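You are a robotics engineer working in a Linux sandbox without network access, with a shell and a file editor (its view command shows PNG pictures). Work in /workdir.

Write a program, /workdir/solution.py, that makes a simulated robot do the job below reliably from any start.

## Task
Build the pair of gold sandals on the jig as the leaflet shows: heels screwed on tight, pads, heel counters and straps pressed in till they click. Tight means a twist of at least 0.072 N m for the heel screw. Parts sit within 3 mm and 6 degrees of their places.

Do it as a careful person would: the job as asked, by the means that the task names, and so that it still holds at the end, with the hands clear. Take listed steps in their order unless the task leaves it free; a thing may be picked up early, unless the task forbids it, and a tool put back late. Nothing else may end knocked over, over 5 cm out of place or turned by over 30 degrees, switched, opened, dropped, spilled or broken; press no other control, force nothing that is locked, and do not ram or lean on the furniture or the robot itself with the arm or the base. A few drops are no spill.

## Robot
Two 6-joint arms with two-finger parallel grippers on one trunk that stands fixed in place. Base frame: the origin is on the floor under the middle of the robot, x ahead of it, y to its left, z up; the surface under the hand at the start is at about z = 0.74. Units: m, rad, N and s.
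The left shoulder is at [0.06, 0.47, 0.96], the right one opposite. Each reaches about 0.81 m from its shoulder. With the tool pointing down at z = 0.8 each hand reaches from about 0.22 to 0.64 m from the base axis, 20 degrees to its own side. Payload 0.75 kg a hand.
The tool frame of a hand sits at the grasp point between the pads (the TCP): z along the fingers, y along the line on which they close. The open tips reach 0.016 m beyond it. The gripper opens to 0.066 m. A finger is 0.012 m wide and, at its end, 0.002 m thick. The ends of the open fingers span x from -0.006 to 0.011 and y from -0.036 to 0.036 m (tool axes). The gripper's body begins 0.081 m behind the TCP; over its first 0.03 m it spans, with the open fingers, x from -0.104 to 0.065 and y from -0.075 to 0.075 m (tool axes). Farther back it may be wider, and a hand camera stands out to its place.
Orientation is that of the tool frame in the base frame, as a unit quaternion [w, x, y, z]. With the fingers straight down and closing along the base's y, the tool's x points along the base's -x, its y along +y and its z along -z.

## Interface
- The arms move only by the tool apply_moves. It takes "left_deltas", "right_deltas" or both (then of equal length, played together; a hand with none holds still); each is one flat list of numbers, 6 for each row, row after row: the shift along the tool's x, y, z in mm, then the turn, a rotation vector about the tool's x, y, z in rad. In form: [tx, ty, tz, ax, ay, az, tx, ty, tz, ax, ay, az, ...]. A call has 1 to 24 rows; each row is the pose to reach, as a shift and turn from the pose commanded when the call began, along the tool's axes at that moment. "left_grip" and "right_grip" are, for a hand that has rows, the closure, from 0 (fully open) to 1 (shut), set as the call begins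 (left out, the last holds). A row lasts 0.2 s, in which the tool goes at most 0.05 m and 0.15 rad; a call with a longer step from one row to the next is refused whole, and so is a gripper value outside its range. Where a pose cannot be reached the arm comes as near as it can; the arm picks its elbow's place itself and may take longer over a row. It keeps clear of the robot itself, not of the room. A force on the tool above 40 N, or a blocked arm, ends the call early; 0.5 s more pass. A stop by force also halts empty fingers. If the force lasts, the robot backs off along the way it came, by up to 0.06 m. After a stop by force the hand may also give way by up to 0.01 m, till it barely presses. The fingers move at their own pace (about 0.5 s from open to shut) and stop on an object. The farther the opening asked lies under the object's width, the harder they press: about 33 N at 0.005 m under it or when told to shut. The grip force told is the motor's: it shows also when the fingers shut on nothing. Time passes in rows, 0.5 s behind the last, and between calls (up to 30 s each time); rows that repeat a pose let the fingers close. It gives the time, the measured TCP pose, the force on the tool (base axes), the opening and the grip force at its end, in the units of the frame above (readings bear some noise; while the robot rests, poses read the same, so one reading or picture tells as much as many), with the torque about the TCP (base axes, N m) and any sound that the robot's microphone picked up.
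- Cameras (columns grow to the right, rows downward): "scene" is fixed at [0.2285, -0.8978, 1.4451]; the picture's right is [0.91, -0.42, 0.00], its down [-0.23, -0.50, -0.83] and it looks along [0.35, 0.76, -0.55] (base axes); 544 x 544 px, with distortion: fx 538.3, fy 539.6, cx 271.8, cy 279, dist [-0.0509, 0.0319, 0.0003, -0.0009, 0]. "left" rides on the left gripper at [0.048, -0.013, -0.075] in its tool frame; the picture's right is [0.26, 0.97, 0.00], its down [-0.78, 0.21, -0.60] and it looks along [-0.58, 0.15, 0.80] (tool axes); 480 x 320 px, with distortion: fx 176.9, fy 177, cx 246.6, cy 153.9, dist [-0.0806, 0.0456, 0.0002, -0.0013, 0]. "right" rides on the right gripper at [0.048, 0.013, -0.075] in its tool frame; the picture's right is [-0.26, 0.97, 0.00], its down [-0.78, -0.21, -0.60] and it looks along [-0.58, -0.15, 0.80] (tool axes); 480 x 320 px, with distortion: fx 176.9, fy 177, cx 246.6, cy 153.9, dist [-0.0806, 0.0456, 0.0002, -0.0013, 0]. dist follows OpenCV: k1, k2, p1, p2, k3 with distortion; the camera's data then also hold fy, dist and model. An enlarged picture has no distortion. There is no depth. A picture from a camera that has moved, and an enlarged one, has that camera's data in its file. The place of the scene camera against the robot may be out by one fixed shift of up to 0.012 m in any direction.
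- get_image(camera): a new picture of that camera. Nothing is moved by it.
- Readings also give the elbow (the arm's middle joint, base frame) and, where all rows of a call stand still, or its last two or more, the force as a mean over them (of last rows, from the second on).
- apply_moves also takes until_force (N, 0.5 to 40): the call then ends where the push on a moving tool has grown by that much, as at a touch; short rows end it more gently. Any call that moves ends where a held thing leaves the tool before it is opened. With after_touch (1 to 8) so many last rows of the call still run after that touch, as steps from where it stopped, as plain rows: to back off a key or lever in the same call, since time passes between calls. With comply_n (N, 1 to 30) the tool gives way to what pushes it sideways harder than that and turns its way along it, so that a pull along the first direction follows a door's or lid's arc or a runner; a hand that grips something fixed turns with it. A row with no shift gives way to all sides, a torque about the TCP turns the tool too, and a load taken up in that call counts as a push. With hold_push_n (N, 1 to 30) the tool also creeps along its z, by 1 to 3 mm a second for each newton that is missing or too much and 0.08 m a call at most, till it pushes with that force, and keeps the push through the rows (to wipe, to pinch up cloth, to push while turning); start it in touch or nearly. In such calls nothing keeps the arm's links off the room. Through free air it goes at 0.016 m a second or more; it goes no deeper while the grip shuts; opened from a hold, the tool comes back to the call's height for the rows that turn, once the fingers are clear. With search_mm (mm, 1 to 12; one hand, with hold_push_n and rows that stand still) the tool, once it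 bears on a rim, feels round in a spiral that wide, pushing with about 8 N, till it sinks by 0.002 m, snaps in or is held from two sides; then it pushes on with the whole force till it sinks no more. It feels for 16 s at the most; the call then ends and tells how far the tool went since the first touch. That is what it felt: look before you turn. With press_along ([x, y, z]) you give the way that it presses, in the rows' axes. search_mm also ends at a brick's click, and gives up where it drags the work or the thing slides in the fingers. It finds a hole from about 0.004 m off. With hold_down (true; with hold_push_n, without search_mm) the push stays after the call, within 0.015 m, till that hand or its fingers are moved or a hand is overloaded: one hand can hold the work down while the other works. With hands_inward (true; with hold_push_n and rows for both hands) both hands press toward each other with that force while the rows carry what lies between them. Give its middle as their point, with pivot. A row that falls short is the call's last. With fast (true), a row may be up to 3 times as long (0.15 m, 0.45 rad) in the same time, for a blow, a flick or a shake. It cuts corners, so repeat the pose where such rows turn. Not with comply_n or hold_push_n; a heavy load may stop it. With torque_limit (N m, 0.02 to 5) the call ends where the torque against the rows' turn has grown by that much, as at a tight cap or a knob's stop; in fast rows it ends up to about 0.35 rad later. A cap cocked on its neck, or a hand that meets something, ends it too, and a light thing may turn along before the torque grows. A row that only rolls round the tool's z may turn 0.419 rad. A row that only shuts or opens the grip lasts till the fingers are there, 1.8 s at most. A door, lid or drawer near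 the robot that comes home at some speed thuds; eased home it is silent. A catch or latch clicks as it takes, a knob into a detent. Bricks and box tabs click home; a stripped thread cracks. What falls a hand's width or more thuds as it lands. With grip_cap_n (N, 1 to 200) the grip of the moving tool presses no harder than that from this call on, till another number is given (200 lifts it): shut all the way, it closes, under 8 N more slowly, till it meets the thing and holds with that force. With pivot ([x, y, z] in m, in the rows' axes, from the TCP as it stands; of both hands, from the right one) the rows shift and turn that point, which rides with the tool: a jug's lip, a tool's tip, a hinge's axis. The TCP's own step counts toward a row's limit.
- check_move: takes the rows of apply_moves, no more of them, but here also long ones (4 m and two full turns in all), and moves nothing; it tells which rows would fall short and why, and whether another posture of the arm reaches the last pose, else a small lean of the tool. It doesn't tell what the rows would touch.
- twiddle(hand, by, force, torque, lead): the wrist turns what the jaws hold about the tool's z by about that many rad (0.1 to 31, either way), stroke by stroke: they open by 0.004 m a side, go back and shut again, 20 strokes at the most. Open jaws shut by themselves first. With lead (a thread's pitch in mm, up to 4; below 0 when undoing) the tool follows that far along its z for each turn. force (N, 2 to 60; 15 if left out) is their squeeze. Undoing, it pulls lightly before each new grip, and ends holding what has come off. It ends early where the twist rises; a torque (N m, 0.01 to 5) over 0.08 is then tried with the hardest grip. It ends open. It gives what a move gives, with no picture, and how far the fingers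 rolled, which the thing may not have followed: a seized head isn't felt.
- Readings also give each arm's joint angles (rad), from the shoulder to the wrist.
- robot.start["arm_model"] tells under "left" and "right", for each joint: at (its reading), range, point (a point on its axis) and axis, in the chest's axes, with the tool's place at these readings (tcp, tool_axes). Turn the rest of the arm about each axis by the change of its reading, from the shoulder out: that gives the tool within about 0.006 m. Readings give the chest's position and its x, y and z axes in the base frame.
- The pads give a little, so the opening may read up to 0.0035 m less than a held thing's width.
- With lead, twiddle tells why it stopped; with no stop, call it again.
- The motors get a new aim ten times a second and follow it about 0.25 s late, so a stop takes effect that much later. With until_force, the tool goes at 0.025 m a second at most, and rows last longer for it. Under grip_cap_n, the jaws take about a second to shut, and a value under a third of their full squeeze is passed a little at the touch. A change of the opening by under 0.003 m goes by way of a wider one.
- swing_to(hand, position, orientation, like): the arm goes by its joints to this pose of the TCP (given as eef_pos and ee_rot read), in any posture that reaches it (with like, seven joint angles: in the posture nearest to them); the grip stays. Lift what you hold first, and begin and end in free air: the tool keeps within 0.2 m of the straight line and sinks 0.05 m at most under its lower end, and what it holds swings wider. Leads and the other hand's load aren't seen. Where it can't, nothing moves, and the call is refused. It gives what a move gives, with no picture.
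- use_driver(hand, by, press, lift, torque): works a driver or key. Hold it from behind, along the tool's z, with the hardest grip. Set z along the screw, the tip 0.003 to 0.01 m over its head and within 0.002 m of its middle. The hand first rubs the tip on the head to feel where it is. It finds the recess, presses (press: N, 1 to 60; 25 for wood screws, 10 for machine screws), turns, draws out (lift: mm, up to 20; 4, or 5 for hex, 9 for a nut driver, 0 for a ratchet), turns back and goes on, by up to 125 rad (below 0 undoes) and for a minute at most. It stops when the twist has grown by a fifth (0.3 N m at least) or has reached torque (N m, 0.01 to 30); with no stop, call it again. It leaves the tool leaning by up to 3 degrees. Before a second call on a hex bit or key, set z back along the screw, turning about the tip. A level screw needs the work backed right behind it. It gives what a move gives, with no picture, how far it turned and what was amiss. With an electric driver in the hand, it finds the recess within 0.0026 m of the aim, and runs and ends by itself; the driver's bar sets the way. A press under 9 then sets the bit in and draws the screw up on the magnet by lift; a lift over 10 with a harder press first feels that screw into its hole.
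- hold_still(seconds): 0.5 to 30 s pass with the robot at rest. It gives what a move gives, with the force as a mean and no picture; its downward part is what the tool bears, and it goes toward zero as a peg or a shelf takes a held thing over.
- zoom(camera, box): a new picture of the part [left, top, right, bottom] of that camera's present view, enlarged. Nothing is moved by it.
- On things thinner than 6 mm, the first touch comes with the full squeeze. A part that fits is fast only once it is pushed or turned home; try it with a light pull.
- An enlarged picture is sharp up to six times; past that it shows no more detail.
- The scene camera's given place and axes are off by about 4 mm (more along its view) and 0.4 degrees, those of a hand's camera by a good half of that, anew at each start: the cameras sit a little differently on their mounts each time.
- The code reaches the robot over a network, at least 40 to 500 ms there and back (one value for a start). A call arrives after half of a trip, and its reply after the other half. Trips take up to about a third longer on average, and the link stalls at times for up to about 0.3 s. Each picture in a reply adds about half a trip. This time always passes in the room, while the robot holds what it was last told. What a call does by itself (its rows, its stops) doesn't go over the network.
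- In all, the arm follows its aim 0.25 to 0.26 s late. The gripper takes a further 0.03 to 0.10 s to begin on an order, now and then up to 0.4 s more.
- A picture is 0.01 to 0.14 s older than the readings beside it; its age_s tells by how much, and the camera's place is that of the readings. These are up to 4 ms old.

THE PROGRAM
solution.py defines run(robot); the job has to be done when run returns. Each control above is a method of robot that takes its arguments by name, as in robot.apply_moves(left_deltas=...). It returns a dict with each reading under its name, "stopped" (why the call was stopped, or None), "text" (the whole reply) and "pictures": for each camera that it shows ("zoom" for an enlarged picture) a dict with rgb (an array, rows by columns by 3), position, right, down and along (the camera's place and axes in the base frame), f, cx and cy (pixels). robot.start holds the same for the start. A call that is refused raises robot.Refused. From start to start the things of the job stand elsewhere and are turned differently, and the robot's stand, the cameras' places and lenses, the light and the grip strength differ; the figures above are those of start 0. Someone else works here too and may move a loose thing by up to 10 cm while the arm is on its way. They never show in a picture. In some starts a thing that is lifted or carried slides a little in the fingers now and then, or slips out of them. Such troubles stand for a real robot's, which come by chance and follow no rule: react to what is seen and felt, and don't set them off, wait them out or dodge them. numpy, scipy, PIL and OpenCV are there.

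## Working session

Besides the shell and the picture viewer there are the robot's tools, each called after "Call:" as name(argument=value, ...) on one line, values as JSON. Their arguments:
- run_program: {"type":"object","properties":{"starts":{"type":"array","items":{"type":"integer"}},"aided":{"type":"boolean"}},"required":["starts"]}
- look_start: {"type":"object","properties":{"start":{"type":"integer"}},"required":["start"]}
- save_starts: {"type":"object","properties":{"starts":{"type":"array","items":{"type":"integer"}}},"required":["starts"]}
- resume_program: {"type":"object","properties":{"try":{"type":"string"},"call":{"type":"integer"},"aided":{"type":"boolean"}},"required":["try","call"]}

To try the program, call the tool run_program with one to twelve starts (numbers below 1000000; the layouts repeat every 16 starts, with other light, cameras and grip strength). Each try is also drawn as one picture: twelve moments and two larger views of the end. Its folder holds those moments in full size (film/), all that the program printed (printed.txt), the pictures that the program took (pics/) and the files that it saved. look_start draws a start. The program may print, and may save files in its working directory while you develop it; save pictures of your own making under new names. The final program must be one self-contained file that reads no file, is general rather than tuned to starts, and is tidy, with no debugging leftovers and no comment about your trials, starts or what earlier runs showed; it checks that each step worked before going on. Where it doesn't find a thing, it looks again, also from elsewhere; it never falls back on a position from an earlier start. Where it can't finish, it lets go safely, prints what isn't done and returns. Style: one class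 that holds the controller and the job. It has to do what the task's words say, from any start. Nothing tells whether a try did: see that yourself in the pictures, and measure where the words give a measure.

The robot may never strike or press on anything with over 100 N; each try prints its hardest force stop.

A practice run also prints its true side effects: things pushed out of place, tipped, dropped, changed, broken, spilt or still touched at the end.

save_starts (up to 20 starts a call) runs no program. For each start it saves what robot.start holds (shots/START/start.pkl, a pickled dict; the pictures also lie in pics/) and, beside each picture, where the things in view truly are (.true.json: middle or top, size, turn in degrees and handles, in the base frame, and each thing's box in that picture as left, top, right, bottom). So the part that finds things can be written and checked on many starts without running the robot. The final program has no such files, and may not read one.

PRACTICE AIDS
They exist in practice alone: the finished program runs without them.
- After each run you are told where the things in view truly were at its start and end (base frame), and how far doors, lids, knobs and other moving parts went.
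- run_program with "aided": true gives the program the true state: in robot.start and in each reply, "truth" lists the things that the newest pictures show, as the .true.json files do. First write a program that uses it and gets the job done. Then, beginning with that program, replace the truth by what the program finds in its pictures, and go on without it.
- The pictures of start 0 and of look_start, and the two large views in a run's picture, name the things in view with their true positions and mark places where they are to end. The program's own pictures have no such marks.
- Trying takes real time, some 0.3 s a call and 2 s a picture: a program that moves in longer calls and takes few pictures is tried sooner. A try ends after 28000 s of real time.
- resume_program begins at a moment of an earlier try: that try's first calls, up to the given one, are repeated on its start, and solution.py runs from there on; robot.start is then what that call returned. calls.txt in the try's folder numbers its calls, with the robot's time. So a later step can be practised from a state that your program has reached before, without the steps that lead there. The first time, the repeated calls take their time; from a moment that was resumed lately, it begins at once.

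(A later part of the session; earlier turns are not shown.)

```bash
cd /workdir && cat src/k_see.py src/l_choose.py && cat exp/go.py && cat tools/ed.py
```

```text
    # ------------------------------------------------------------ looking

    def blinds(self, arm, joints):
        """The arm's parts, as things that block a view."""
        tool = tool_at(arm, joints)
        shoulder, _, elbow, wrist = apply(shifted(arm.base, arm.bias[12:]),
                                          chain(arm.hand, joints + arm.bias[:6])[2][:4])
        return ([node(tool @ pose(EY * side * arm.gap / 2), shape=shape)
                 for side, shape in zip((1, -1), self.limbs.fingers)]
                + [node(tool, shape=self.limbs.palm), node(tool @ mount_of(arm), shape=self.limbs.lens)]
                + [node(pose(a, facing(unit(b - a), EY + 0.1 * EX)), shape=self.limbs.link)
                   for a, b in ((shoulder, elbow), (elbow, wrist))])

    def snap(self, arm, point=None, radius=0.0):
        """A picture from a hand's camera: all of it, or enlarged round a point."""
        camera = tool_at(arm, arm.joints) @ mount_of(arm)
        lens = self.robot.start["pictures"][arm.hand]
        size = np.array(lens["rgb"].shape[1::-1])
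        middle = half = size / 2
        if point is not None:
            seen = apply(inv(camera), point)
            scale = lens["f"] / max(seen[2], 0.02)
            half = half * np.clip(radius * scale / half[1], 1 / 6, 1)
            middle = np.clip(seen[:2] * scale * 0.985 + (lens["cx"], lens["cy"]), half, size - half)
        box = [int(v) for v in np.round(np.r_[middle - half, middle + half])]
        picture = self.robot.zoom(camera=arm.hand, box=box)["pictures"]["zoom"]
        view = make_view(picture, node(camera), self.blinds(self.other(arm), self.other(arm).joints))
        view.blinds += [node(inv(camera) @ own.local, view.camera, own.shape) for own in self.blinds(arm, arm.joints)]
        view.joints = arm.joints
        balance(view, self.bodies())
        return view

    def lock_on(self, view, pivot, sigma):
        """Move a view's camera till the colours of the board lie where the picture shows them."""
        grid = np.stack(np.meshgrid(np.arange(-0.195, 0.2, 0.012), np.arange(-0.47, 0.47, 0.012)), -1)
        rays = unit(level(grid.reshape(-1, 2), 0) - 5 * EZ)
        depth, paint, _ = cast(5 * EZ, rays, self.bodies())
        plain = np.isin(paint, (TABLE, MAT, JIG, WHITE, WOOD, CREAM))
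        step = search_pose(view, 5 * EZ + rays[plain] * depth[plain, None], paint[plain], pivot, sigma)
        view.camera.local = inv(nudged(pose(pivot), step) @ pose(-pivot)) @ view.camera.local
        balance(view, self.bodies())

    def find_board(self):
        """Place the board against the robot, roughly, with the scene camera."""
        height, width = self.robot.start["pictures"]["scene"]["rgb"].shape[:2]
        picture = self.robot.zoom(camera="scene", box=[0, 0, width, height])["pictures"]["zoom"]
        camera = pose(picture["position"], facing(unit(picture["along"]), picture["down"]))
        view = make_view(picture, node(shifted(camera, -TABLE_HEIGHT * EZ)))
        grid = np.stack(np.meshgrid(np.arange(0.1, 0.9, 0.01), np.arange(-0.7, 0.7, 0.01)), -1)
        grid = level(grid.reshape(-1, 2), 0)
        green = lookup(paint_maps(view, [MAT], 1)[0], project(view, grid)[0]) > 0.6
        if green.sum() < 300:
            raise RuntimeError("the kit's board is not in sight")
        view.camera.local = shifted(view.camera.local, -np.percentile(grid[green], (3, 97), 0).mean(0))
        self.lock_on(view, np.zeros(3), (0.03, 0.04, 1e-4, 1e-4, 1e-4, 0.1))
        fit([view], self.landmarks(), self.bodies(), [loose(view.camera, spread((25, 25, 5), (0.3, 0.3, 1.5)))])
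        for arm in self.arms.values():
            base = view.camera.local @ inv(camera)
            middle, turn = inv(base)[:3, 3], rot(EZ * rotvec(base)[2])
            arm.base = pose(turn @ (shoulder_of(arm.hand) - (*middle[:2], TABLE_HEIGHT)), turn)

    def landmarks(self):
        return [self.board, self.jig] + [p for p in self.parts if p.kind.name.endswith("sole") and not p.parent]

    def survey(self, arm):
        """A whole picture, from which the arm also learns how far out its readings are."""
        view = self.snap(arm)
        known = len(arm.sightings)
        if known < 2:
            self.lock_on(view, tool_at(arm, arm.joints)[:3, 3], [0.012] * 3 + [0.05] * 3)
        result = fit([view], self.landmarks(), self.bodies(), [loose(view.camera, spread(10, 3) if known < 4 else spread(2, 0.6))],
                     (10, 5, 4) if known < 4 else (5, 4))
        if result.found.sum() > 200:
            doubt = 4 * result.covariance[0] + np.linalg.inv(spread(0.3, 0.08))
            arm.sightings.append((arm.joints, view.camera.local, np.linalg.inv(doubt)))
            calibrate(arm)
        return view

    def look_from(self, arm, point, azimuth, height, distance):
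        """Bring the camera as near as can be to this way of looking at a point."""
        wanted = heading(azimuth) * math.cos(height) + EZ * math.sin(height)
        tool = self.viewpoint(arm, point, lambda towards, far: 20 * abs(far - distance) - 10 * towards @ wanted)
        if tool is not None:
            self.travel(arm, tool, WIDEST)
        return tool is not None

    def scan(self, arm, stops):
        """From each of these ways of looking, a whole picture and its four quarters enlarged."""
        wholes, quarters = [], []
        for x, y, azimuth, height in stops:
            if self.look_from(arm, (x, y, 0.03), azimuth, height, 0.25 if len(arm.sightings) > 2 else 0.31):
                wholes.append(self.survey(arm))
                eye, rays = sight(wholes[-1], wholes[-1].size * list(itertools.product((0.25, 0.75), repeat=2)))
                quarters += [self.snap(arm, point, 0.46 * project(wholes[-1], point)[1]) for point in eye + rays]
            for view in wholes + quarters:
                view.smooth, view.camera.local = None, tool_at(arm, view.joints) @ mount_of(arm)
        return wholes, quarters

    def viewpoint(self, arm, points, liking, subject=None):
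        """The best tool pose from which the camera sees these points, or None.

        liking(towards, distance) is the cost of looking from each direction and distance.
        """
        points = np.reshape(points, (-1, 3))
        azimuth, height, distance, roll = (v.ravel() for v in np.meshgrid(
            around(24), np.arange(15, 90, 14) * DEG, (0.16, 0.2, 0.25, 0.31, 0.38, 0.46), around(16)))
        towards = np.c_[np.cos(azimuth) * np.cos(height), np.sin(azimuth) * np.cos(height), np.sin(height)]
        cameras = np.tile(np.eye(4), (len(roll), 1, 1))
        cameras[:, :3, 3] = points.mean(0) + towards * distance[:, None]
        cameras[:, :3, :3] = (facing(-towards, -EZ) @ Rotation.from_rotvec(np.outer(roll, EZ)).as_matrix()
                              @ rot(-0.35 * EX))
        tools = cameras @ inv(mount_of(arm))
        joints = joints_for(arm, tools)
        cost = liking(towards, distance) + 0.25 * np.abs(joints - arm.joints).max(1)
        good = np.flatnonzero((leeway(joints) > 0.08) & (cost < np.inf))
        hands = carried(tools[good], hand_balls(WIDEST))
        good = good[(lowest(hands) > CRUISING) & off_trunk(arm, hands + (0, 0, 0, 0.02))]
        other, best = self.other(arm), (np.inf, None)
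        around_it = self.bodies(subject) + self.blinds(other, other.joints)
        for k in good[np.argsort(cost[good])][:400]:
            if cost[k] > best[0]:
                break
            things, arms = self.clearance(arm, arm_balls(arm, joints[k]), 0.03)
            if things > 0.025 and arms > 0.045:
                eye = cameras[k, :3, 3]
                depth = cast(eye, unit(points - eye), around_it + self.blinds(arm, joints[k])[:2])[0]
                hidden = np.mean(depth < np.linalg.norm(points - eye, axis=1) - 3 * MM)
                if cost[k] + 4 * hidden < best[0] and self.route(arm, joints[k]) is not None:
                    best = (cost[k] + 4 * hidden, tools[k])
        return best[1]

    def inspect(self, point, radius, count, subject=None, seen=()):
        """Enlarged pictures of a place from different sides, also from those in seen."""
        points = point + 0.4 * radius * np.array([0 * EX, EX, -EX, EY, -EY])
        views, seen = [], list(seen)

        def liking(towards, distance):
            again = sum(np.maximum(towards @ way, 0) ** 2 + 0.4 * (towards[:, :2] @ way[:2]) ** 2 for way in seen)
            return 5 * abs(towards[:, 2] - 0.65) + 8 * np.maximum(distance, 3.2 * radius - distance) + 2.5 * again

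        for arm in self.free_arms(point):
            while len(views) < count:
                tool = self.viewpoint(arm, points, liking, subject)
                if tool is None:
                    break
                self.travel(arm, tool, WIDEST)
                views.append(self.snap(arm, point, radius))
                seen.append(unit(views[-1].camera.local[:3, 3] - point))
        return views

    def free_arms(self, point):
        """The arms that hold nothing, the nearer to a point first; the other gets out of its way."""
        arms = sorted((arm for arm in self.arms.values() if arm.held is None),
                      key=lambda arm: np.linalg.norm(arm.base[:3, 3] - point))
        if len(arms) > 1 and np.linalg.norm((tool_at(arms[1], arms[1].joints)[:3, 3] - point)[:2]) < 0.25:
            self.park(arms[1])
        return arms

    def watch(self, arm, points, subject):
        """Bring the other hand's camera to look across this arm's work. Gives the arms that see it."""
        other = self.other(arm)
        own = unit((tool_at(arm, arm.joints) @ mount_of(arm))[:3, 3] - points.mean(0))
        tool = None if other.held is not None else self.viewpoint(
            other, points, lambda towards, far: 5 * abs(towards[:, 2] - 0.45) + 6 * far + 3 * (towards @ own) ** 2, subject)
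        if tool is None:
            return [arm]
        self.travel(other, tool, WIDEST)
        return [arm, other]

    def measure(self, views, part, doubt=(3, 6), marks=(), reaches=(16, 8, 4)):
        """Fit a part to pictures, and to the marks in them. Gives the share of its outline found."""
        free = [loose(part, spread(*doubt))]
        free += [loose(mark, spread((0.7, 0.7, 0.2), (0.2, 0.2, 0.5))) for mark in marks if among(mark, self.parts)]
        free += [loose(view.camera, spread(1, 0.15) if marks else spread(0.4, 0.08)) for view in views]
        result = fit(views, [part, *marks], self.bodies(), free, reaches)
        share = result.found[0] / (result.shown[0] + 8)
        if share < SEEN:
            for item in free:
                item.frame.local = item.about
        return share

    def glance(self, arms, part):
        return [self.snap(arm, middle_of(part), part.shape.radius + 0.01) for arm in arms]

    # ------------------------------------------------------------ finding

    def missing(self):
        """The kinds of which a part has yet to be found."""
        return [kind for name, kind in self.kinds.items()
                if sum(part.kind is kind for part in self.parts) < (1 if "sole" in name else 2)]

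    def examine(self, point, kinds):
        """Look closely at a place, and take note of a part of these kinds if one lies there."""
        views = self.inspect(point, 0.011 + 1.2 * max(kind.shape.radius for kind in kinds), 3)
        found = recognise(views, self.bodies(), kinds, point) if len(views) > 1 else None
        if found is not None and found.share > RECOGNISED and not any(
                np.linalg.norm(middle_of(part) - middle_of(found)) < 6 * MM
                for part in self.parts if part.kind is found.kind):
            return self.add_part(found.kind.name, found.local)
        return None

    def comb(self, views, low, high):
        """Examine the places at which pictures of a stretch of the bench hint at missing parts."""
        votes, tried = poll(views, self.bodies(), low, high), []
        for _ in range(14):
            kinds = [kind for kind in self.missing() if kind.name not in SPECKS]
            points = [point for point in lumps(votes, self.bodies())
                      if all(np.linalg.norm(point - other) > 0.015 for other in tried)]
            if not kinds or not points:
                break
            tried.append(min(points, key=lambda point: room(level([point], 0), self.parts, 0.03) < 0.022))
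            self.examine(tried[-1], kinds)
        for kind in (kind for kind in self.missing() if kind.name in SPECKS):
            for point in specks(poll(views, self.bodies(), low, high) if tried else votes, SPECKS[kind.name])[:14]:
                if among(kind, self.missing()):
                    self.examine(point, [kind])

    def search_bench(self):
        """Look over the whole bench for the leaflet and for all parts that are missing."""
        wholes, quarters = [], []
        for arm in self.arms.values():
            if arm.held is None:
                side = SIDE[arm.hand]
                views = self.scan(arm, [(x, side * y, side * azimuth, height) for x, y, azimuth, height in TOUR])
                wholes, quarters = wholes + views[0], quarters + views[1]
                self.park(arm)
        frame = find_leaflet(wholes, self.bodies(self.leaflet))
        if frame is not None:
            self.leaflet.local, self.leaflet.shape = frame, leaflet_shape(220)
        self.comb(quarters, *BENCH)

    def find_again(self, part):
        """Look for a part where it was last, and then round about."""
        self.parts = [other for other in self.parts if other is not part]
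        point = middle_of(part)
        found = self.examine(point, [part.kind])
        if found is not None:
            found.missed = part.missed
            return
        stops = [(*point[:2], azimuth, 1.0) for azimuth in around(4)]
        self.comb(self.scan(self.free_arms(point)[0], stops)[1], *np.clip(point[:2] + [[-0.16], [0.16]], *BENCH))

    # ------------------------------------------------------------ planning

    def goal_costs(self, arm, part, grasps, goal):
        """For each grasp, the cost of putting the part in with it, and the part's best pose for that."""
        frames = shifted(goal, (part.kind.proud + (len(grasps) == 1) * 1.5 * MM) * EZ) @ part.kind.turns
        if len(frames) > 2:
            best = np.argmin(strain(arm, frames[:, None] @ grasps.tool)
                             + 0.08 * np.abs(joints_for(arm, frames[:, None] @ grasps.tool)[..., 5]), 0)
            turned = holds(part.kind.turns[best] @ grasps.tool, grasps.width, grasps.opening, grasps.cost)
            cost = effort(arm, turned, frames[:1], self.bodies(part))[0]
        else:
            cost = effort(arm, grasps, frames, self.bodies(part))
            best, cost = cost.argmin(0), cost.min(0)
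        return cost, goal @ part.kind.turns[best]

    def plan(self, part, goal):
        """The cheapest run of grasps, passed from hand to hand, that takes a part to its goal.

        Gives its cost and, for each grasp, the arm, the grasp and where the part is when taken.
        """
        grasps, bodies, holder = part.kind.grasps, self.bodies(part), self.holder(part)
        if holder is not None:
            grasps = np.concatenate([self.present_grasp(holder), grasps]).view(np.recarray)
        own = grasps.cost + sum(1.5 * alike(grasps, tool) for tool in part.missed)
        ends, picks, pool = {}, {}, assorted(grasps, own, 160, 0.55)
        for hand, arm in self.arms.items():
            ends[hand], picks[hand] = self.goal_costs(arm, part, grasps, goal)[0], own + np.inf
            if holder is None:
                picks[hand] = own + effort(arm, grasps, world(part)[None], bodies)[0]
            elif holder is arm:
                picks[hand][0], ends[hand][0] = 0, self.goal_costs(arm, part, grasps[:1], goal)[0][0]
            for cost, count in ((picks[hand] + ends[hand], 1), (picks[hand], 16), (own + ends[hand], 24)):
                pool += assorted(grasps, cost, count, 0.4)
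        pool, queue, seen, order = np.unique(pool), [], set(), itertools.count()

        def consider(cost, run):
            hand, k, _ = run[-1]
            least = cost + min(ends[hand][k], PASS_COST + 1 + min(ends[OTHER[hand]].min(), PASS_COST + 1))
            if least < np.inf and (hand, k) not in seen:
                heapq.heappush(queue, (least, next(order), cost, run))

        for hand, k in itertools.product(HANDS, pool):
            consider(picks[hand][k], [(hand, k, world(part))])
        best = (np.inf, [])
        while queue and queue[0][0] < best[0] - 0.5:
            cost, run = heapq.heappop(queue)[2:]
            hand, k, frame = run[-1]
            if (hand, k) in seen:
                continue
            if frame is None:
                more, frame = meeting(self.arms[OTHER[hand]], grasps[[run[-2][1]]], self.arms[hand], grasps[[k]], bodies)
                consider(cost + more, run[:-1] + [(hand, k, frame)])
                continue
            seen.add((hand, k))
            if cost + ends[hand][k] < best[0]:
                best = (cost + ends[hand][k], run)
            for j, more in zip(pool, jostling(grasps[[k]], grasps[pool], own[pool])):
                consider(cost + PASS_COST + more, run + [(OTHER[hand], j, None)])
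        return best[0], [(self.arms[hand], grasps[[k]], frame) for hand, k, frame in best[1]]

    def holder(self, part):
        return next((arm for arm in self.arms.values() if arm.held is part), None)

    def present_grasp(self, arm):
        return holds([inv(arm.held.local)], [arm.gap], [arm.opening], [0.0])

    def seat(self, step, side):
        """Where the part of a step belongs, going by the parts under it as they were measured."""
        shoe, frame = self.shoes[side], pose(np.array([SOCKET_X, SIDE[side] * SOCKET_Y, JIG_TOP]) * MM)
        if step == "sole":
            dowel = self.kinds[side + " sole"].lead
            return shifted(frame, (apply(world(shoe["heel"]), dowel) - apply(frame, dowel)) * (1, 1, 0))
        return frame if step == "heel" else world(shoe["sole"]) @ self.kinds[step].seat

    def choose(self, step, sides):
        """Of the shoes that still need this step, the one to do first and the loose part for it."""
        used = [part for shoe in self.shoes.values() for part in shoe.values()]
        parts = sorted((part for part in self.parts if part.kind.name.endswith(step) and not among(part, used)),
                       key=lambda part: (part.kind.name, -middle_of(part)[1]))
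        if len(parts) < len(sides):
            raise RuntimeError("a part is missing: " + step)
        best = (np.inf, [(sides[0], parts[0], 0.0, [])])
        for order in (parts, parts[::-1])[:len(sides) // 2 * (1 if step == "sole" else 2)]:
            if best[0] > 2 * PASS_COST:
                jobs = [(side, part, *self.plan(part, self.seat(step, side))) for side, part in zip(sides, order)]
                best = min(best, (sum(min(job[2], 99) for job in jobs), jobs), key=lambda pair: pair[0])
        # A part in the hand goes first, then one that an arm has to carry across the other shoe.
        return max(best[1], key=lambda job: (self.holder(job[1]) is not None, bool(job[3]),
                                             bool(job[3]) and job[3][-1][0].hand != job[0]))[:2]
# full job with logging to log.txt, checkpoints (ck_N.pkl, N = call number) and overlays (v/N_*.jpg). args: [ck=path] [upto=step] [most=mishaps]
from lab import *
import traceback
np.set_printoptions(precision=1)
ARGS=[]
SC=np.repeat([1e3,1/DEG],3)
class Stop(Exception): pass
class G(Lab):
    def say(s,*a): print('#%d t%.0f'%(s.robot.n,s.robot.last['clock']),*a,flush=True)
    def pic(s,tag,views,targets):
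        os.makedirs('v',exist_ok=True); cv2.imwrite('v/%d_%s.jpg'%(s.robot.n,tag.replace(' ','')),np.hstack([cv2.resize(draw(v,targets,s.bodies(),spacing=5),(480,320)) for v in views]))
    def measure(s,views,part,*a,**k):
        old=world(part); r=super().measure(views,part,*a,**k); s.say('   meas',sys._getframe(1).f_code.co_name,len(views),'%.2f'%r,offset(world(part),old)*SC); s.pic(part.kind.name,views,[part]+list(a[1] if len(a)>1 else [])); return r
    def inspect(s,*a,**k): s.lastviews=super().inspect(*a,**k); return s.lastviews
    def examine(s,point,kinds):
        p=super().examine(point,kinds); s.say(' examine',(point*1e3).round(),p and (p.kind.name,(world(p)[:3,3]*1e3).round(),'up %.2f'%world(p)[2,2]))
        if s.lastviews: s.pic('ex',s.lastviews,[p] if p else [])
        s.lastviews=None; return p
    def plan(s,part,goal):
        c,run=super().plan(part,goal); s.say('  plan',part.kind.name,'%.1f'%c,'>'.join('%s%.0f/t%.0f'%(a.hand[0],g.width[0]*1e3,np.arccos(np.clip(-g.tool[0,2,2],-1,1))/DEG) for a,g,f in run)); return c,run
    def pinch_part(s,a,p,g):
        try: super().pinch_part(a,p,g)
        finally: s.say('  pinch',a.hand,p.kind.name,'gap %.1f of %.1f'%(a.gap*1e3,g.width[0]*1e3),a.squeeze,s.miss(a,world(p)@g.tool[0],TIP)[:3]*1e3)
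    def nudge(s,a,step,pt):
        super().nudge(a,step,pt); m=-s.miss(a,s.cg,pt)*1e3; s.cl.append('(%.1f %.1f %.1f|%.0f)'%(*m[:3],s.robot.last[a.hand+'_contact_force'][2]))
    def creep(s,a,goal,*k):
        s.cg,s.cl=goal,[]
        try: return super().creep(a,goal,*k)
        finally: s.say('  creep',len(s.cl),''.join(s.cl[-9:]))
    def push(s,a,F,pt):
        T=tool_at(a,a.joints); super().push(a,F,pt)
        if F>1: s.say('   push',F,-s.miss(a,T,TIP)[:3]*1e3,s.robot.last[a.hand+'_contact_force'])
    def gauge(s,arms,part,step,side,*k):
        seat=super().gauge(arms,part,step,side,*k)
        if k: s.say('  sits',step,side,offset(world(part),seat)*SC,part.fast,s.near(part.kind.name,part))
        return seat
    def advance(s):
        step,sides=s.undone()[0]; s.lastviews=None
        s.say('STEP',step,sides); s.save(str(s.robot.n))
        if step==s.opt().get('upto'): raise Stop
        super().advance()
    def near(s,name,part): return min(s.tr(name)+[([999]*3,0,0)],key=lambda t:np.linalg.norm(t[0]-middle_of(part)*1e3))
    def opt(s): return dict(a.split('=') for a in ARGS)
    def mishap(s):
        s.say('MISHAP',[f.name for f in traceback.extract_tb(sys.exc_info()[2])][1:]); G.bad.append('#%d %s'%(s.robot.n,sys.exc_info()[1])); s.lastviews=None; s.save(str(s.robot.n))
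        if len(G.bad)>=int(s.opt().get('most',12)): raise Stop
    bad=[]
def run(robot):
    out=sys.stdout; sys.stdout=open('log.txt','w',1); s=G(robot); s.B=truths(int(os.getcwd().split('start')[-1].split('_')[0]))[0]; t=time.time()
    if 'ck' in s.opt():
        e=s.load('/workdir/runs/'+s.opt()['ck']); s.start_up=lambda:0
    try: s.run()
    except Stop: pass
    except Exception: traceback.print_exc(file=sys.stdout); print(traceback.format_exc()[-400:],file=out)
    finally: sys.stdout=out; print('left',s.undone()[:1],'|'.join(G.bad)[:500],'cpu %.0f real %.0f'%(time.process_time(),time.time()-t)); pickle.dump(s.robot.log,open('log.pkl','wb'))
def sub(p,*pairs):
    import glob
    p=p if '/' in p else glob.glob('/workdir/src/%s_*.py'%p)[0]; t=open(p).read()
    for a,b in zip(pairs[::2],pairs[1::2]):
        if '…' in a:
            x,y=a.split('…'); assert t.count(x)==1,(p,x,t.count(x)); i=t.index(x); j=t.index(y,i+len(x)) if y else len(t); t=t[:i]+b+t[j:]
        else:
            assert t.count(a)==1,(p,a,t.count(a)); t=t.replace(a,b)
    open(p,'w').write(t)
```

```bash
cd /workdir && cat exp/lab.py exp/x7.py tools/build.py tools/l.sh exp/dry.py exp/lg.py exp/trk.py
```

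```text
import os; os.environ['OMP_NUM_THREADS']='1'
from dev import *
from built import *
import built
cv2.setNumThreads(1)
NAMES={'block heel':'heel','heel counter':'counter','wide strap':'wide','bow strap':'bow','heel screw':'screw','heel pad':'pad','left sandal sole':'left sole','right sandal sole':'right sole'}
class Spy:
    def __init__(s,robot): s.r=robot; s.start=robot.start; s.Refused=robot.Refused; s.n=0; s.log=[]; s.last=robot.start; s.truth=robot.start.get('truth',[])
    def __getattr__(s,k):
        def f(**a):
            s.n+=1
            try: r=getattr(s.r,k)(**a)
            except s.Refused as e: pickle.dump((k,a,str(e),s.log[-3:]),open('refused.pkl','wb')); print('REFUSED',k,e); raise
            if 'truth' in r: s.truth=r['truth']
            if k!='zoom':
                s.last=r; s.log.append((s.n,k,a,{x:y for x,y in r.items() if x not in('pictures','truth')}))
                odd=[l for l in r['text'].split('\n') if not l.startswith(('left_','right_','left joints','right joints','clock','chest','stops so far'))]
                if odd or r['stopped']: print('   #%d %s:'%(s.n,k),' | '.join(odd)[:330])
            return r
        return f
class Fake:
    Refused=ValueError
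    def __init__(s,S): s.start=pickle.load(open(f'/workdir/shots/{S}/start.pkl','rb'))
class Lab(Cobbler):
    def __init__(s,robot):
        super().__init__(Spy(robot)); s.ims=[]
    def save(s,tag,**extra):
        class P(pickle.Pickler):
            def persistent_id(_,o): return ids.get(id(o))
        ids={id(v):k for k,v in s.shared().items()}
        P(open('ck_%s.pkl'%tag,'wb')).dump(({k:v for k,v in s.__dict__.items() if not callable(v) and k not in('robot','kinds','limbs','ims','fixed','table','board','jig','leaflet','driver')}|dict(lf=s.leaflet.local),s.robot.n,s.robot.start['pictures'],extra)); pass
    def shared(s):
        d={}
        for n,k in s.kinds.items(): d['k'+n]=k; d['s'+n]=k.shape
        for i,b in enumerate(s.fixed): d['f%d'%i]=b
        for i,b in enumerate(s.limbs.fingers+[s.limbs.palm,s.limbs.lens,s.limbs.link]): d['l%d'%i]=b
        return d
    def load(s,f,note=True):
        class U(pickle.Unpickler):
            def persistent_load(_,k): return s.shared()[k]
        d,s.robot.n,s.robot.start['pictures'],extra=U(open(f,'rb')).load(); s.__dict__.update(d)
        if 'lf' in d: s.leaflet.local,s.leaflet.shape=d['lf'],leaflet_shape(220)
        if note: s.note(s.robot.start)
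        return extra
    def from_truth(s,S):
        B,T=truths(S); s.B=B; s.parts=[]
        for a in s.arms.values(): a.base=pose(shoulder_of(a.hand)-B)
        for t in T:
            if t['name'] in NAMES:
                n=NAMES[t['name']]; R=rot(EZ*(t['yaw']+90)*DEG)@rot(-EY*t['tilt']*DEG); F=pose(t['centre']-B-R@s.kinds[n].shape.middle,R)
                if 'sole' in n: F=pose((-.076,SIDE[n.split()[0]]*.18,.009))
                if n=='pad': F[2,3]=.0175
                s.add_part(n,F)
    def tr(s,name): return [(((t['centre']-s.B)*1e3).round().astype(int).tolist(),t['yaw'],t['tilt']) for t in s.robot.truth if NAMES.get(t['name'])==name]
    def show(s,view,targets=()): s.ims.append(draw(view,targets,s.bodies(),spacing=5))
    def dump(s,cols=3,scale=.75):
        if s.ims: mont(s.ims,'/workdir/tmp/a.png',cols,scale)
        pickle.dump(s.robot.log,open('log.pkl','wb'))
from go import *
def run(robot):
    s=G(robot); s.B=truths(3)[0]; s.load('/workdir/runs/043_start3/ck_488.pkl'); s.say=lambda *a:0
    sc=s.shoes['left']['screw']; a,axes=s.over_screw(sc); over=pose(world(sc)[:3,3],axes)@pose(-SPINDLE)
    s.approach(a,shifted(over,.03*EZ),over,.018); h=a.hand
    def sw(aim):
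        tool=shifted(forward(h,aim),shoulder_of(h)); x,y,z,w=Rotation.from_matrix(tool[:3,:3]).as_quat().tolist()
        s.note(s.robot.swing_to(hand=h,position=tool[:3,3].tolist(),orientation=[w,x,y,z],like=np.insert(aim,2,0).tolist())); a.aim=aim
    def rep(t): print(t,'%.1f'%(s.robot.last['clock']%100),*((a.aim-a.joints)*1e3).round().astype(int),'q',*(a.joints[[1,2,4]]*1e3).round().astype(int),'F',*np.round(s.robot.last[h+'_contact_force']).astype(int))
    for k in range(6): s.send(a,[a.aim]); rep('still')
    for k in range(2): s.note(s.robot.hold_still(seconds=.5)); rep('hold')
    for k in range(4): sw(a.aim); rep('sw0')
    for k in range(14): sw(a.aim+[0,0,.002,0,-.002,0]); rep('sw')
    for k in range(3): sw(a.aim+[0,0,0,0,0,1.*(-1)**k]); rep('swroll')
    for g in (0,.018,0,.018): s.send(a,[a.aim],g); rep('grip %.0f'%(a.gap*1e3))
    print(s.robot.log[-5][3]['text'][:200])
import glob,sys
def text(dev):
    out=''
    for f in sorted(glob.glob('/workdir/src/[a-z]_*.py')):
        body=''.join(l for l in open(f) if '# DEV' not in l or dev and not l.startswith('from')).strip('\n')
        out+=('' if not out else '\n\n' if body.startswith('    ') else '\n\n\n')+body
    return out+'\n'
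open('/workdir/exp/built.py','w').write(text(True))
if len(sys.argv)>1:
    open('/workdir/solution.py','w').write(text(False) if sys.argv[1]=='final' else "import os; os.environ['OMP_NUM_THREADS']='1'\nimport sys; sys.path.insert(0,'/workdir/exp')\nimport %s as m\nm.ARGS=%r\nrun=m.run\n"%(sys.argv[1],sys.argv[2:]))
#!/bin/bash
# l.sh run from to : log lines between call numbers
awk -v a=$2 -v b=$3 '{ if (match($0,/^ *#[0-9]+/)) { s=substr($0,RSTART,RLENGTH); gsub(/[ #]/,"",s); n=s+0 } if (n>=a && n<=b) print }' /workdir/runs/$1/log.txt | sed 's/  */ /g; s/ t[0-9]* / /; s/measure_in_hand/inhand/; s/\[ /[/g; s/array//' | cut -c1-${4:-200}
from lab import *
t=time.time(); s=Lab(Fake(0)); print('%.1f'%(time.time()-t),{n:len(k.grasps) for n,k in s.kinds.items()})
for S in map(int,sys.argv[1:]):
    P,F=pickle.load(open(f'/workdir/tmp/parts{S}.pkl','rb')); s.from_truth(S); s.parts=[]; s.leaflet.local=F; s.leaflet.shape=leaflet_shape(220); t=time.time(); o=[]
    for n,f in P: s.add_part(n,f)
    for n in('heel','sole','screw','pad','counter','wide','bow'):
        for side in HANDS:
            name=side+' sole' if n=='sole' else n; c=[p for p in s.parts if p.kind.name==name and not p.fitted]
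            if not c: continue
            p=max(c,key=lambda p:world(p)[1,3]); G=pose((-.076,.055*SIDE[side],.017))@p.kind.seat; cost,run=s.plan(p,G)
            if cost>7:
                g=p.kind.grasps; f=lambda c:'%d/%.1f/w%.0f/t%.0f'%((c<99).sum(),c.min(),g.width[c.argmin()]*1e3,np.arccos(-g.tool[c.argmin(),2,2])/DEG) if c.min()<99 else '-'
                print('   ',S%16,n,side,(world(p)[:3,3]*1e3).round(),world(p)[:3,2],[(h[0],f(effort(a,g,world(p)[None],s.bodies(p))[0]),f(s.goal_costs(a,p,g,G)[0]),int((strain(a,(G@p.kind.turns[:2])[:,None]@g.tool)<99).sum())) for h,a in s.arms.items()])
            o.append('%s%s %.1f '%(n[:2],side[0].upper(),cost)+'>'.join('%s%.0f'%(a.hand[0],g.width[0]*1e3) for a,g,f in run)+('/t%.0f'%(np.arccos(-run[-1][1].tool[0,2,2])/DEG) if run else '')); p.local=G; p.fitted=True
            if cost<1.8: o.pop()
    print(S%16,'%.0fs'%(time.time()-t),' | '.join(o),flush=True)
import sys,pickle,numpy as np
np.set_printoptions(precision=3,suppress=True,linewidth=200)
L=pickle.load(open('/workdir/runs/%s/log.pkl'%sys.argv[1],'rb'))
for n,k,a,r in L:
    if int(sys.argv[2])<=n<=int(sys.argv[3]):
        h=a.get('hand') or ('left' if 'left_deltas' in a else 'right'); d=np.reshape(a.get(h+'_deltas',[0]*6),(-1,6))
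        print(n,h[0],len(d),d[-1,:3].round(1).tolist(),d[-1,3:].round(3).tolist(),'g',a.get(h+'_grip'),'q',np.delete(r[h+'_joint angles'],2).tolist(),'z',r[h+'_eef_pos'][2],'F',r[h+'_contact_force'],'gap',r[h+'_finger_gap'])
# trk.py RUN ck from to hand [x y z]: believed tip, aims and joint errors per call
from lab import *
R,ck,n0,n1,h=sys.argv[1:6]; L=pickle.load(open(f'/workdir/runs/{R}/log.pkl','rb'))
s=Lab(Fake(int(R.split('start')[1])%16)); s.load(f'/workdir/runs/{R}/ck_{ck}.pkl',False); a=s.arms[h]; ref=np.array(list(map(float,sys.argv[6:9])) or [0,0,0])
T=forward(h,a.aim); np.set_printoptions(precision=1,linewidth=200,suppress=True)
for n,k,arg,r in L:
    if n>int(ck) and k=='swing_to' and arg['hand']==h: T=forward(h,np.delete(arg['like'],2))
    if n>int(ck) and h+'_deltas' in arg:
        d=np.array(arg[h+'_deltas'][-6:]); T=T@pose(d[:3]*MM,d[3:]); q=read_joints(h,r); aim=inverse(h,T); W=tool_at(a,q)
        if int(n0)<=n<=int(n1): print(n,len(arg[h+'_deltas'])//6,'j3 %.3f j6 %.1f'%(aim[2],aim[5]),((aim-q)*1e3).round().astype(int)[:5],apply(W,SPINDLE)*1e3-ref,'ln %.1f g%.1f'%(np.arccos(-W[2,2])/DEG,r[h+'_finger_gap']*1e3),r[h+'_contact_force'])
```

```bash
cd /workdir && cat src/g_find.py && grep -n "def \|^[A-Z_]* = " src/a_geom.py src/b_mesh.py src/c_models.py src/d_vision.py | cut -c1-170
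```

```text
from d_vision import *  # DEV
from f_plan import *  # DEV


# ---------------------------------------------------------------- finding loose parts

def ramp(value, low, high):
    return np.clip((value - low) / (high - low), 0, 1)


def surprise(view, bodies):
    """Maps of a picture: how unlike the known things it looks, where it is gold or pink,
    how far off the known things are and where they are plain bench."""
    pixels = pixel_grid(view, 4) - 0.5
    depth, paint, _ = (v.reshape(pixels.shape[:2]) for v in cast(*sight(view, pixels), bodies + view.blinds))

    def enlarged(image):
        return cv2.resize(image, tuple(view.size), interpolation=cv2.INTER_NEAREST)

    tone = tones(cv2.GaussianBlur(view.rgb, (0, 0), 0.7)) - view.white.astype(np.float32)
    small = cv2.resize(tone, paint.shape[::-1], interpolation=cv2.INTER_AREA)
    least = np.full(tone.shape[:2], 99, np.float32)
    for kind in np.unique(paint):
        here = paint == kind
        if kind in (TABLE, MAT, JIG):
            plain = (here & (misfit(small, kind) < 9)).astype(np.float32)[..., None]
            sums = cv2.GaussianBlur(np.dstack([small * plain, plain]), (0, 0), 5)
            usual = (sums[..., :3] + 0.01 * COLOURS[kind, :3]) / (sums[..., 3:] + 0.01)
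            light, warmth, redness = cv2.split(tone - enlarged(usual))
            wrong = np.maximum(light / 0.07, -light / 0.11) ** 2 + (warmth / 0.05) ** 2 + (redness / 0.04) ** 2
        else:
            wrong = misfit(tone, kind) * 0.7
        np.minimum(least, wrong, out=least, where=enlarged(cv2.dilate(here.astype(np.uint8), None)) > 0)
    light, warmth, redness = cv2.split(tone)
    lit = ramp(light, -1.9, -1.5)
    return Record(odd=np.sqrt(least), tone=tone,
                  gold=ramp(warmth, 0.12, 0.25) * ramp(redness, 0.16, 0.06) * lit,
                  pink=ramp(redness, 0.1, 0.22) * ramp(redness - 0.7 * warmth, 0, 0.08) * lit,
                  depth=enlarged(cv2.erode(np.minimum(depth, 9).astype(np.float32), None)),
                  plain=enlarged(cv2.erode(np.isin(paint, (TABLE, MAT, JIG)).astype(np.float32), None)),
                  warm=enlarged(cv2.dilate((COLOURS[paint, 1] > 0.2).astype(np.float32), None)))


def ground(points):
    """The height of the table, board or jig under points."""
    x, y = points[..., 0] / MM, points[..., 1] / MM
    return MM * np.where((abs(x - 15) < 135) & (abs(y) < 108), JIG_TOP, MAT_TOP * ((abs(x) < 170) & (abs(y) < 420)))


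def poll(views, bodies, low, high):
    """Let pictures vote on points just over the bench: is something gold, pink or unknown there?"""
    grid = np.stack(np.meshgrid(*(np.arange(a, b, 2.5 * MM) for a, b in zip(low, high)),
                                np.array([3.5, 10, 17, 26]) * MM, indexing="ij"), -1)
    grid[..., 2] += ground(grid)
    points = grid.reshape(-1, 3)
    sums = np.zeros((len(points), 4), np.float32)
    for view in views:
        pixels, depth = project(view, points)
        some = np.flatnonzero(framed(view, pixels) & (depth > 0.05))
        if len(some):
            seen = surprise(view, bodies)
            distance = np.linalg.norm(points[some] - world(view.camera)[:3, 3], axis=1)
            odd = cv2.GaussianBlur(ramp(seen.odd, 0.7, 3), (0, 0), 1.5)
            odd, gold, pink, behind, plain, warm = (lookup(image, pixels[some]) for image in (
                odd, seen.gold, seen.pink, seen.depth, seen.plain, seen.warm))
            weight = (behind > distance - 6 * MM) * np.clip(view.f * MM / distance, 0, 1) ** 2
            coloured = np.maximum(gold, pink)
            for_colour, for_odd = weight * (1 - 0.8 * warm * gold), weight * (plain + (1 - plain) * 0.3)
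            sums[some] += np.c_[for_colour, for_colour * coloured, for_odd, for_odd * odd]
    sums = np.moveaxis(sums.reshape(grid.shape[:3] + (4,)), -1, 0)
    return Record(grid=grid, coloured=sums[1] / (sums[0] + 0.4), odd=sums[3] / (sums[2] + 0.4))


def peaks(score, least, spacing):
    """The places of a map's highest values, best first."""
    found = np.argwhere((score > least) & (score >= ndimage.maximum_filter(score, 2 * spacing + 1)))
    return [tuple(place) for place in found[np.argsort(-score[tuple(found.T)])]]


def lumps(votes, bodies):
    """Where gold or pink things other than these seem to lie, the surest first."""
    full = ramp(votes.coloured, 0.55, 0.75)
    for body in bodies:
        points = apply(inv(world(body)), votes.grid[full > 0])
        if body.shape.tree is None:
            boxes = body.shape.boxes[:, None]
            outside = np.maximum(boxes[..., 0, :] - points, points - boxes[..., 1, :]).max(2).min(0) - 3 * MM
        else:
            outside = (level(points, 1) @ ConvexHull(body.shape.points).equations.T).max(1) - 7 * MM
        full[full > 0] *= outside > 0
    sums = ndimage.gaussian_filter(np.einsum("ijk,ijkl->ijl", full, np.insert(votes.grid, 3, 1, -1)), (7, 7, 0))
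    return [sums[place][:3] / sums[place][3] for place in peaks(sums[..., 3], 0.06, 8)]


def specks(votes, radius):
    """Where small things, round and of no colour, seem to lie, the surest first."""
    cells = np.hypot(*np.mgrid[-12:13, -12:13]) * 2.5 * MM
    ring = (abs(cells - radius - 8 * MM) < 1.5 * MM).astype(np.uint8)
    odd = votes.odd * (1 - ramp(votes.coloured, 0.5, 0.8))
    score = np.zeros(odd.shape[:2])
    for layer, weight in ((odd[..., :3].mean(2), 1), (odd[..., 0], 0.7)):
        rim = 0.5 * cv2.dilate(layer, ring) + 0.5 * cv2.filter2D(layer, -1, ring / ring.sum())
        score = np.maximum(score, weight * (cv2.GaussianBlur(layer, (0, 0), radius / (7 * MM)) - rim))
    return [votes.grid[place][1] for place in peaks(score, 0.1, 5)]


def likely_poses(views, maps, kind, point, count):
    """Poses of a part near a point that keep it inside its patch in every picture, best first."""
    shape = kind.shape
    spots, face = scatter(shape, 1500)
    kinds, which, numbers = np.unique(shape.paint[face], return_inverse=True, return_counts=True)
    keep = np.arange(1500) * 0.618034 % 1 < (1.6 / np.sqrt(numbers))[which]
    spots, face = spots[keep] - shape.middle, face[keep]
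    fields = []
    for view, seen in zip(views, maps):
        distance = np.linalg.norm(point - world(view.camera)[:3, 3])
        hidden = seen.depth < distance - shape.radius / 2
        if GOLD in kinds:
            maybe = np.maximum(seen.gold, seen.pink) > 0.5
            sure, maybe = maybe & (seen.warm * seen.gold < 0.5), maybe | (seen.odd > 3) & (seen.tone[..., 0] > 0)
        else:
            sure = cv2.medianBlur(seen.odd, 5) > 2.2
            maybe = sure | (seen.plain < 0.5)
        both = []
        for patch, core in ((maybe, sure), (seen.pink > 0.5, seen.pink > 0.5)):
            field = sum(share * cv2.distanceTransform((~mask).astype(np.uint8), cv2.DIST_L2, 3).clip(0, 300)
                        for share, mask in ((1, patch | hidden), (0.15, core)))
            field = cv2.GaussianBlur(field, (0, 0), 1.5) * float(distance / view.f)
            both.append(np.dstack([field, *np.gradient(field)[::-1]]))
        fields.append(both)
    turns = attitudes(len(kind.turns))
    middles = point + np.random.default_rng(0).normal(0, shape.radius / 7, (len(turns), 3))
    pink = shape.paint[face] == PINK
    for round_ in range(18):
        arms = spots @ turns.transpose(0, 2, 1)
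        normal, right, cost = np.diag([1] * 3 + [shape.radius ** 2 / 3] * 3) * 1.0, 0, 0
        for view, field in zip(views, fields):
            pixels, depth = project(view, middles[:, None] + arms)
            values = np.where(pink[:, None], lookup(field[1], pixels), lookup(field[0], pixels))
            pull = (values[..., 1:] * (view.f / depth)[..., None]) @ world(view.camera)[:3, :2].T
            rows = np.concatenate([pull, np.cross(arms, pull)], -1)
            normal = normal + rows.transpose(0, 2, 1) @ rows
            right = right - rows.transpose(0, 2, 1) @ values[..., :1]
            cost = cost + values[..., 0].mean(1) / len(views)
        step = 1.4 * np.linalg.solve(normal, right)[..., 0]
        turns, middles = Rotation.from_rotvec(step[:, 3:]).as_matrix() @ turns, middles + step[:, :3]
        if round_ == 5:
            best = np.argsort(cost)[:160]
            turns, middles = turns[best], middles[best]
    points, normals = middles[:, None] + spots @ turns.transpose(0, 2, 1), shape.normals[face] @ turns.transpose(0, 2, 1)
    for view, seen in zip(views, maps):
        shown = np.sum(unit(world(view.camera)[:3, 3] - points) * normals, -1) > 0.2
        wrong = np.minimum(misfit(lookup(seen.tone, project(view, points)[0]), shape.paint[face]), 12)
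        cost = cost + 0.1 * MM * np.sum(wrong * shown, 1) / (shown.sum(1) + 1e-9) / len(views)
    rest = (points[..., 2] - ground(points)).min(1)
    cost = cost + 0.1 * np.maximum(np.abs(rest - 5 * MM) - 7 * MM, 0) * (point[2] < 0.05)
    found = []
    for k in np.argsort(cost):
        frame = pose(middles[k] - turns[k] @ shape.middle, turns[k])
        if all(np.einsum("kij,ij->k", (other @ kind.turns)[:, :3, :3], turns[k]).max() < 2.85 for other in found):
            found.append(frame)
        if len(found) == count:
            break
    return found


def trial(views, bodies, kind, frame, reaches=(14, 7, 4), turn=20):
    """A part of this kind fitted to the pictures from a first guess; its share tells how well."""
    part = node(frame, shape=kind.shape, kind=kind)
    cameras = [loose(view.camera, spread(0.3, 0.06)) for view in views]
    result = fit(views, [part], bodies + [part], [loose(part, spread(5, turn))] + cameras, reaches)
    for camera in cameras:
        camera.frame.local = camera.about
    part.share = result.found[0] / (result.shown[0] + 8)
    return part


def recognise(views, bodies, kinds, point):
    """The part, of one of these kinds, that fits best what the pictures show at a point."""
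    def best(parts):
        return max(parts, key=lambda part: part.share)

    maps = [surprise(view, bodies) for view in views]
    part = best(trial(views, bodies, kind, frame)
                for kind in kinds for frame in likely_poses(views, maps, kind, point, 6))
    kind, frame = part.kind, part.local
    if kind.name == "heel":
        part = best(trial(views, bodies, kind, frame @ pose(turn=EZ * angle), (6,)) for angle in around(30))
    if kind.name == "screw" and frame[2, 2] > 0.9:
        return trial(views, bodies, kind, pose(frame[:3, 3]), turn=0.3)
    return best([part, trial(views, bodies, kind, part.local, (10, 7, 7, 4))])


def find_leaflet(views, bodies):
    """The leaflet's pose: the leaning sheet on which the print in all pictures coincides."""
    across, up = np.meshgrid(np.arange(-0.34, 0.34, 0.006), np.arange(0.02, 0.28, 0.012), indexing="ij")
    sheet = np.stack([0 * up, across, up], -1)
    prints = []
    for view in views:
        pixels, depth = project(view, np.array([0.26, 0, 0.08]))
        if depth > 0 and framed(view, pixels, -100):
            seen = surprise(view, bodies)
            light = np.maximum(seen.tone[..., 0], -0.8)
            fine = cv2.GaussianBlur(light, (0, 0), 1.2) - cv2.GaussianBlur(light, (0, 0), 4)
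            fine = np.tanh(fine / 0.03) * cv2.erode((seen.depth > 0.15).astype(np.float32), np.ones((15, 15)))
            prints.append((view, np.pad(fine[1:-1, 1:-1], 1)))
    best = (0, None)
    for x, angle in itertools.product(np.arange(0.18, 0.3, 0.005), np.arange(-20, 21, 2) * DEG):
        frame = pose((x, 0, 0), rot(EZ * angle) @ rot(EY * LEAFLET_LEAN))
        values = np.array([lookup(image, project(view, apply(frame, sheet))[0]) for view, image in prints])
        agreement = (values.sum(0) ** 2 - np.sum(values ** 2, 0)).mean(-1) if prints else across[:, 0] * 0
        sums = ndimage.gaussian_filter1d(ndimage.uniform_filter1d(agreement, 68, mode="constant"), 2)
        if sums.max() > best[0]:
            best = (sums.max(), frame @ pose(EY * across[sums.argmax(), 0]))
    return best[1]
src/a_geom.py:13:MM = 1e-3
src/a_geom.py:14:DEG = math.pi / 180
src/a_geom.py:16:HANDS = ("left", "right")
src/a_geom.py:17:OTHER = {"left": "right", "right": "left"}
src/a_geom.py:18:SIDE = {"left": 1.0, "right": -1.0}
src/a_geom.py:23:def unit(v):
src/a_geom.py:28:def rot(vector):
src/a_geom.py:32:def rotvec(matrix):
src/a_geom.py:36:def pose(position=(0, 0, 0), turn=None):
src/a_geom.py:46:def inv(frame):
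src/a_geom.py:50:def apply(frame, points):
src/a_geom.py:54:def shifted(frame, shift):
src/a_geom.py:58:def nudged(frame, step):
src/a_geom.py:63:def offset(frame, origin):
src/a_geom.py:68:def apart(a, b):
src/a_geom.py:73:def skew(v):
src/a_geom.py:77:def wrap(angle):
src/b_mesh.py:10:def loft(rings, paint, caps=None, crease=40):
src/b_mesh.py:39:def level(outline, z):
src/b_mesh.py:43:def circle(x, y, radius, sides=16):
src/b_mesh.py:49:def rounded(x, y, length, width, radius, steps=4):
src/b_mesh.py:59:def slab(outline, low, high, paint, top=None):
src/b_mesh.py:64:def box(low, high, paint):
src/b_mesh.py:69:def turned(x, y, profile, paint, sides=16, crease=40):
src/b_mesh.py:74:def hole(x, y, z, radius):
src/b_mesh.py:78:def mesh(*pieces):
src/b_mesh.py:112:def scatter(shape, count):
src/b_mesh.py:121:def node(local, parent=None, shape=None, **more):
src/b_mesh.py:126:def world(frame):
src/b_mesh.py:130:def lineage(frame):
src/b_mesh.py:134:def among(thing, things):
src/b_mesh.py:138:def cast(eye, rays, bodies):
src/c_models.py:10:SOLE_HOLES = {"screw": (0, 0), "dowel": (14, 0), "counter": (7, 20.5), "wide": (124, 30.5),
src/c_models.py:14:def table_shape():
src/c_models.py:20:def board_shape():
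src/c_models.py:34:def jig_shape():
src/c_models.py:51:def sole_profile():
src/c_models.py:65:def sole_shape(side):
src/c_models.py:81:def heel_shape():
src/c_models.py:91:def screw_shape():
src/c_models.py:96:def pad_shape():
src/c_models.py:100:def pegs(x, y):
src/c_models.py:105:def mirrored(values, knots=None):
src/c_models.py:111:def counter_wall(along, up):
src/c_models.py:119:def counter_shape():
src/c_models.py:126:ARCHES = {"wide": ([40.56, 41.06, 40.98, 39.42, 37.0, 34.94, 34.09], [11.06, 10.35, 8.3, 6.62]),
src/c_models.py:130:def arch(kind, along):
src/c_models.py:139:def strap_shape(kind):
src/c_models.py:157:FINGER = np.array([(16.2, -2.2, 8.2, 0, 2.5), (-17.6, -13, 14.7, 3, 15.5), (-36, -19, 21, 4.3, 23),
src/c_models.py:162:def finger_shape(side, sections=FINGER, caps=None):
src/c_models.py:168:def palm_shape():
src/c_models.py:173:def lens_shape():
src/c_models.py:177:def link_shape():
src/c_models.py:181:def driver_shape():
src/c_models.py:188:LEAFLET_LEAN = 27 * DEG
src/c_models.py:191:def leaflet_shape(half):
src/d_vision.py:7:COLOURS = np.array([
src/d_vision.py:26:def tones(rgb):
src/d_vision.py:32:def misfit(tone, paint):
src/d_vision.py:37:def likeness(tone, paint):
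src/d_vision.py:41:def make_view(picture, camera, blinds=()):
src/d_vision.py:53:PIXEL_MIDDLE = 0.5
src/d_vision.py:56:def project(view, points):
src/d_vision.py:62:def sight(view, pixels):
src/d_vision.py:69:def framed(view, pixels, margin=0):
src/d_vision.py:73:def lookup(image, pixels):
src/d_vision.py:82:def pixel_grid(view, step):
src/d_vision.py:86:def balance(view, bodies):
src/d_vision.py:98:def outline(view, body, bodies, spacing):
src/d_vision.py:129:def find_edges(trace, reach, choices=4):
src/d_vision.py:158:def edge_errors(trace, blur):
src/d_vision.py:174:def spread(position, angle):
src/d_vision.py:180:def loose(frame, information, about=None):
src/d_vision.py:186:def levers(frame, points, pull):
src/d_vision.py:192:def fit(views, targets, bodies, free, reaches=(10, 4)):
src/d_vision.py:232:def paint_maps(view, paints, blur):
src/d_vision.py:241:def search_pose(view, points, paints, pivot, sigma, rounds=12, crowd=360):
```

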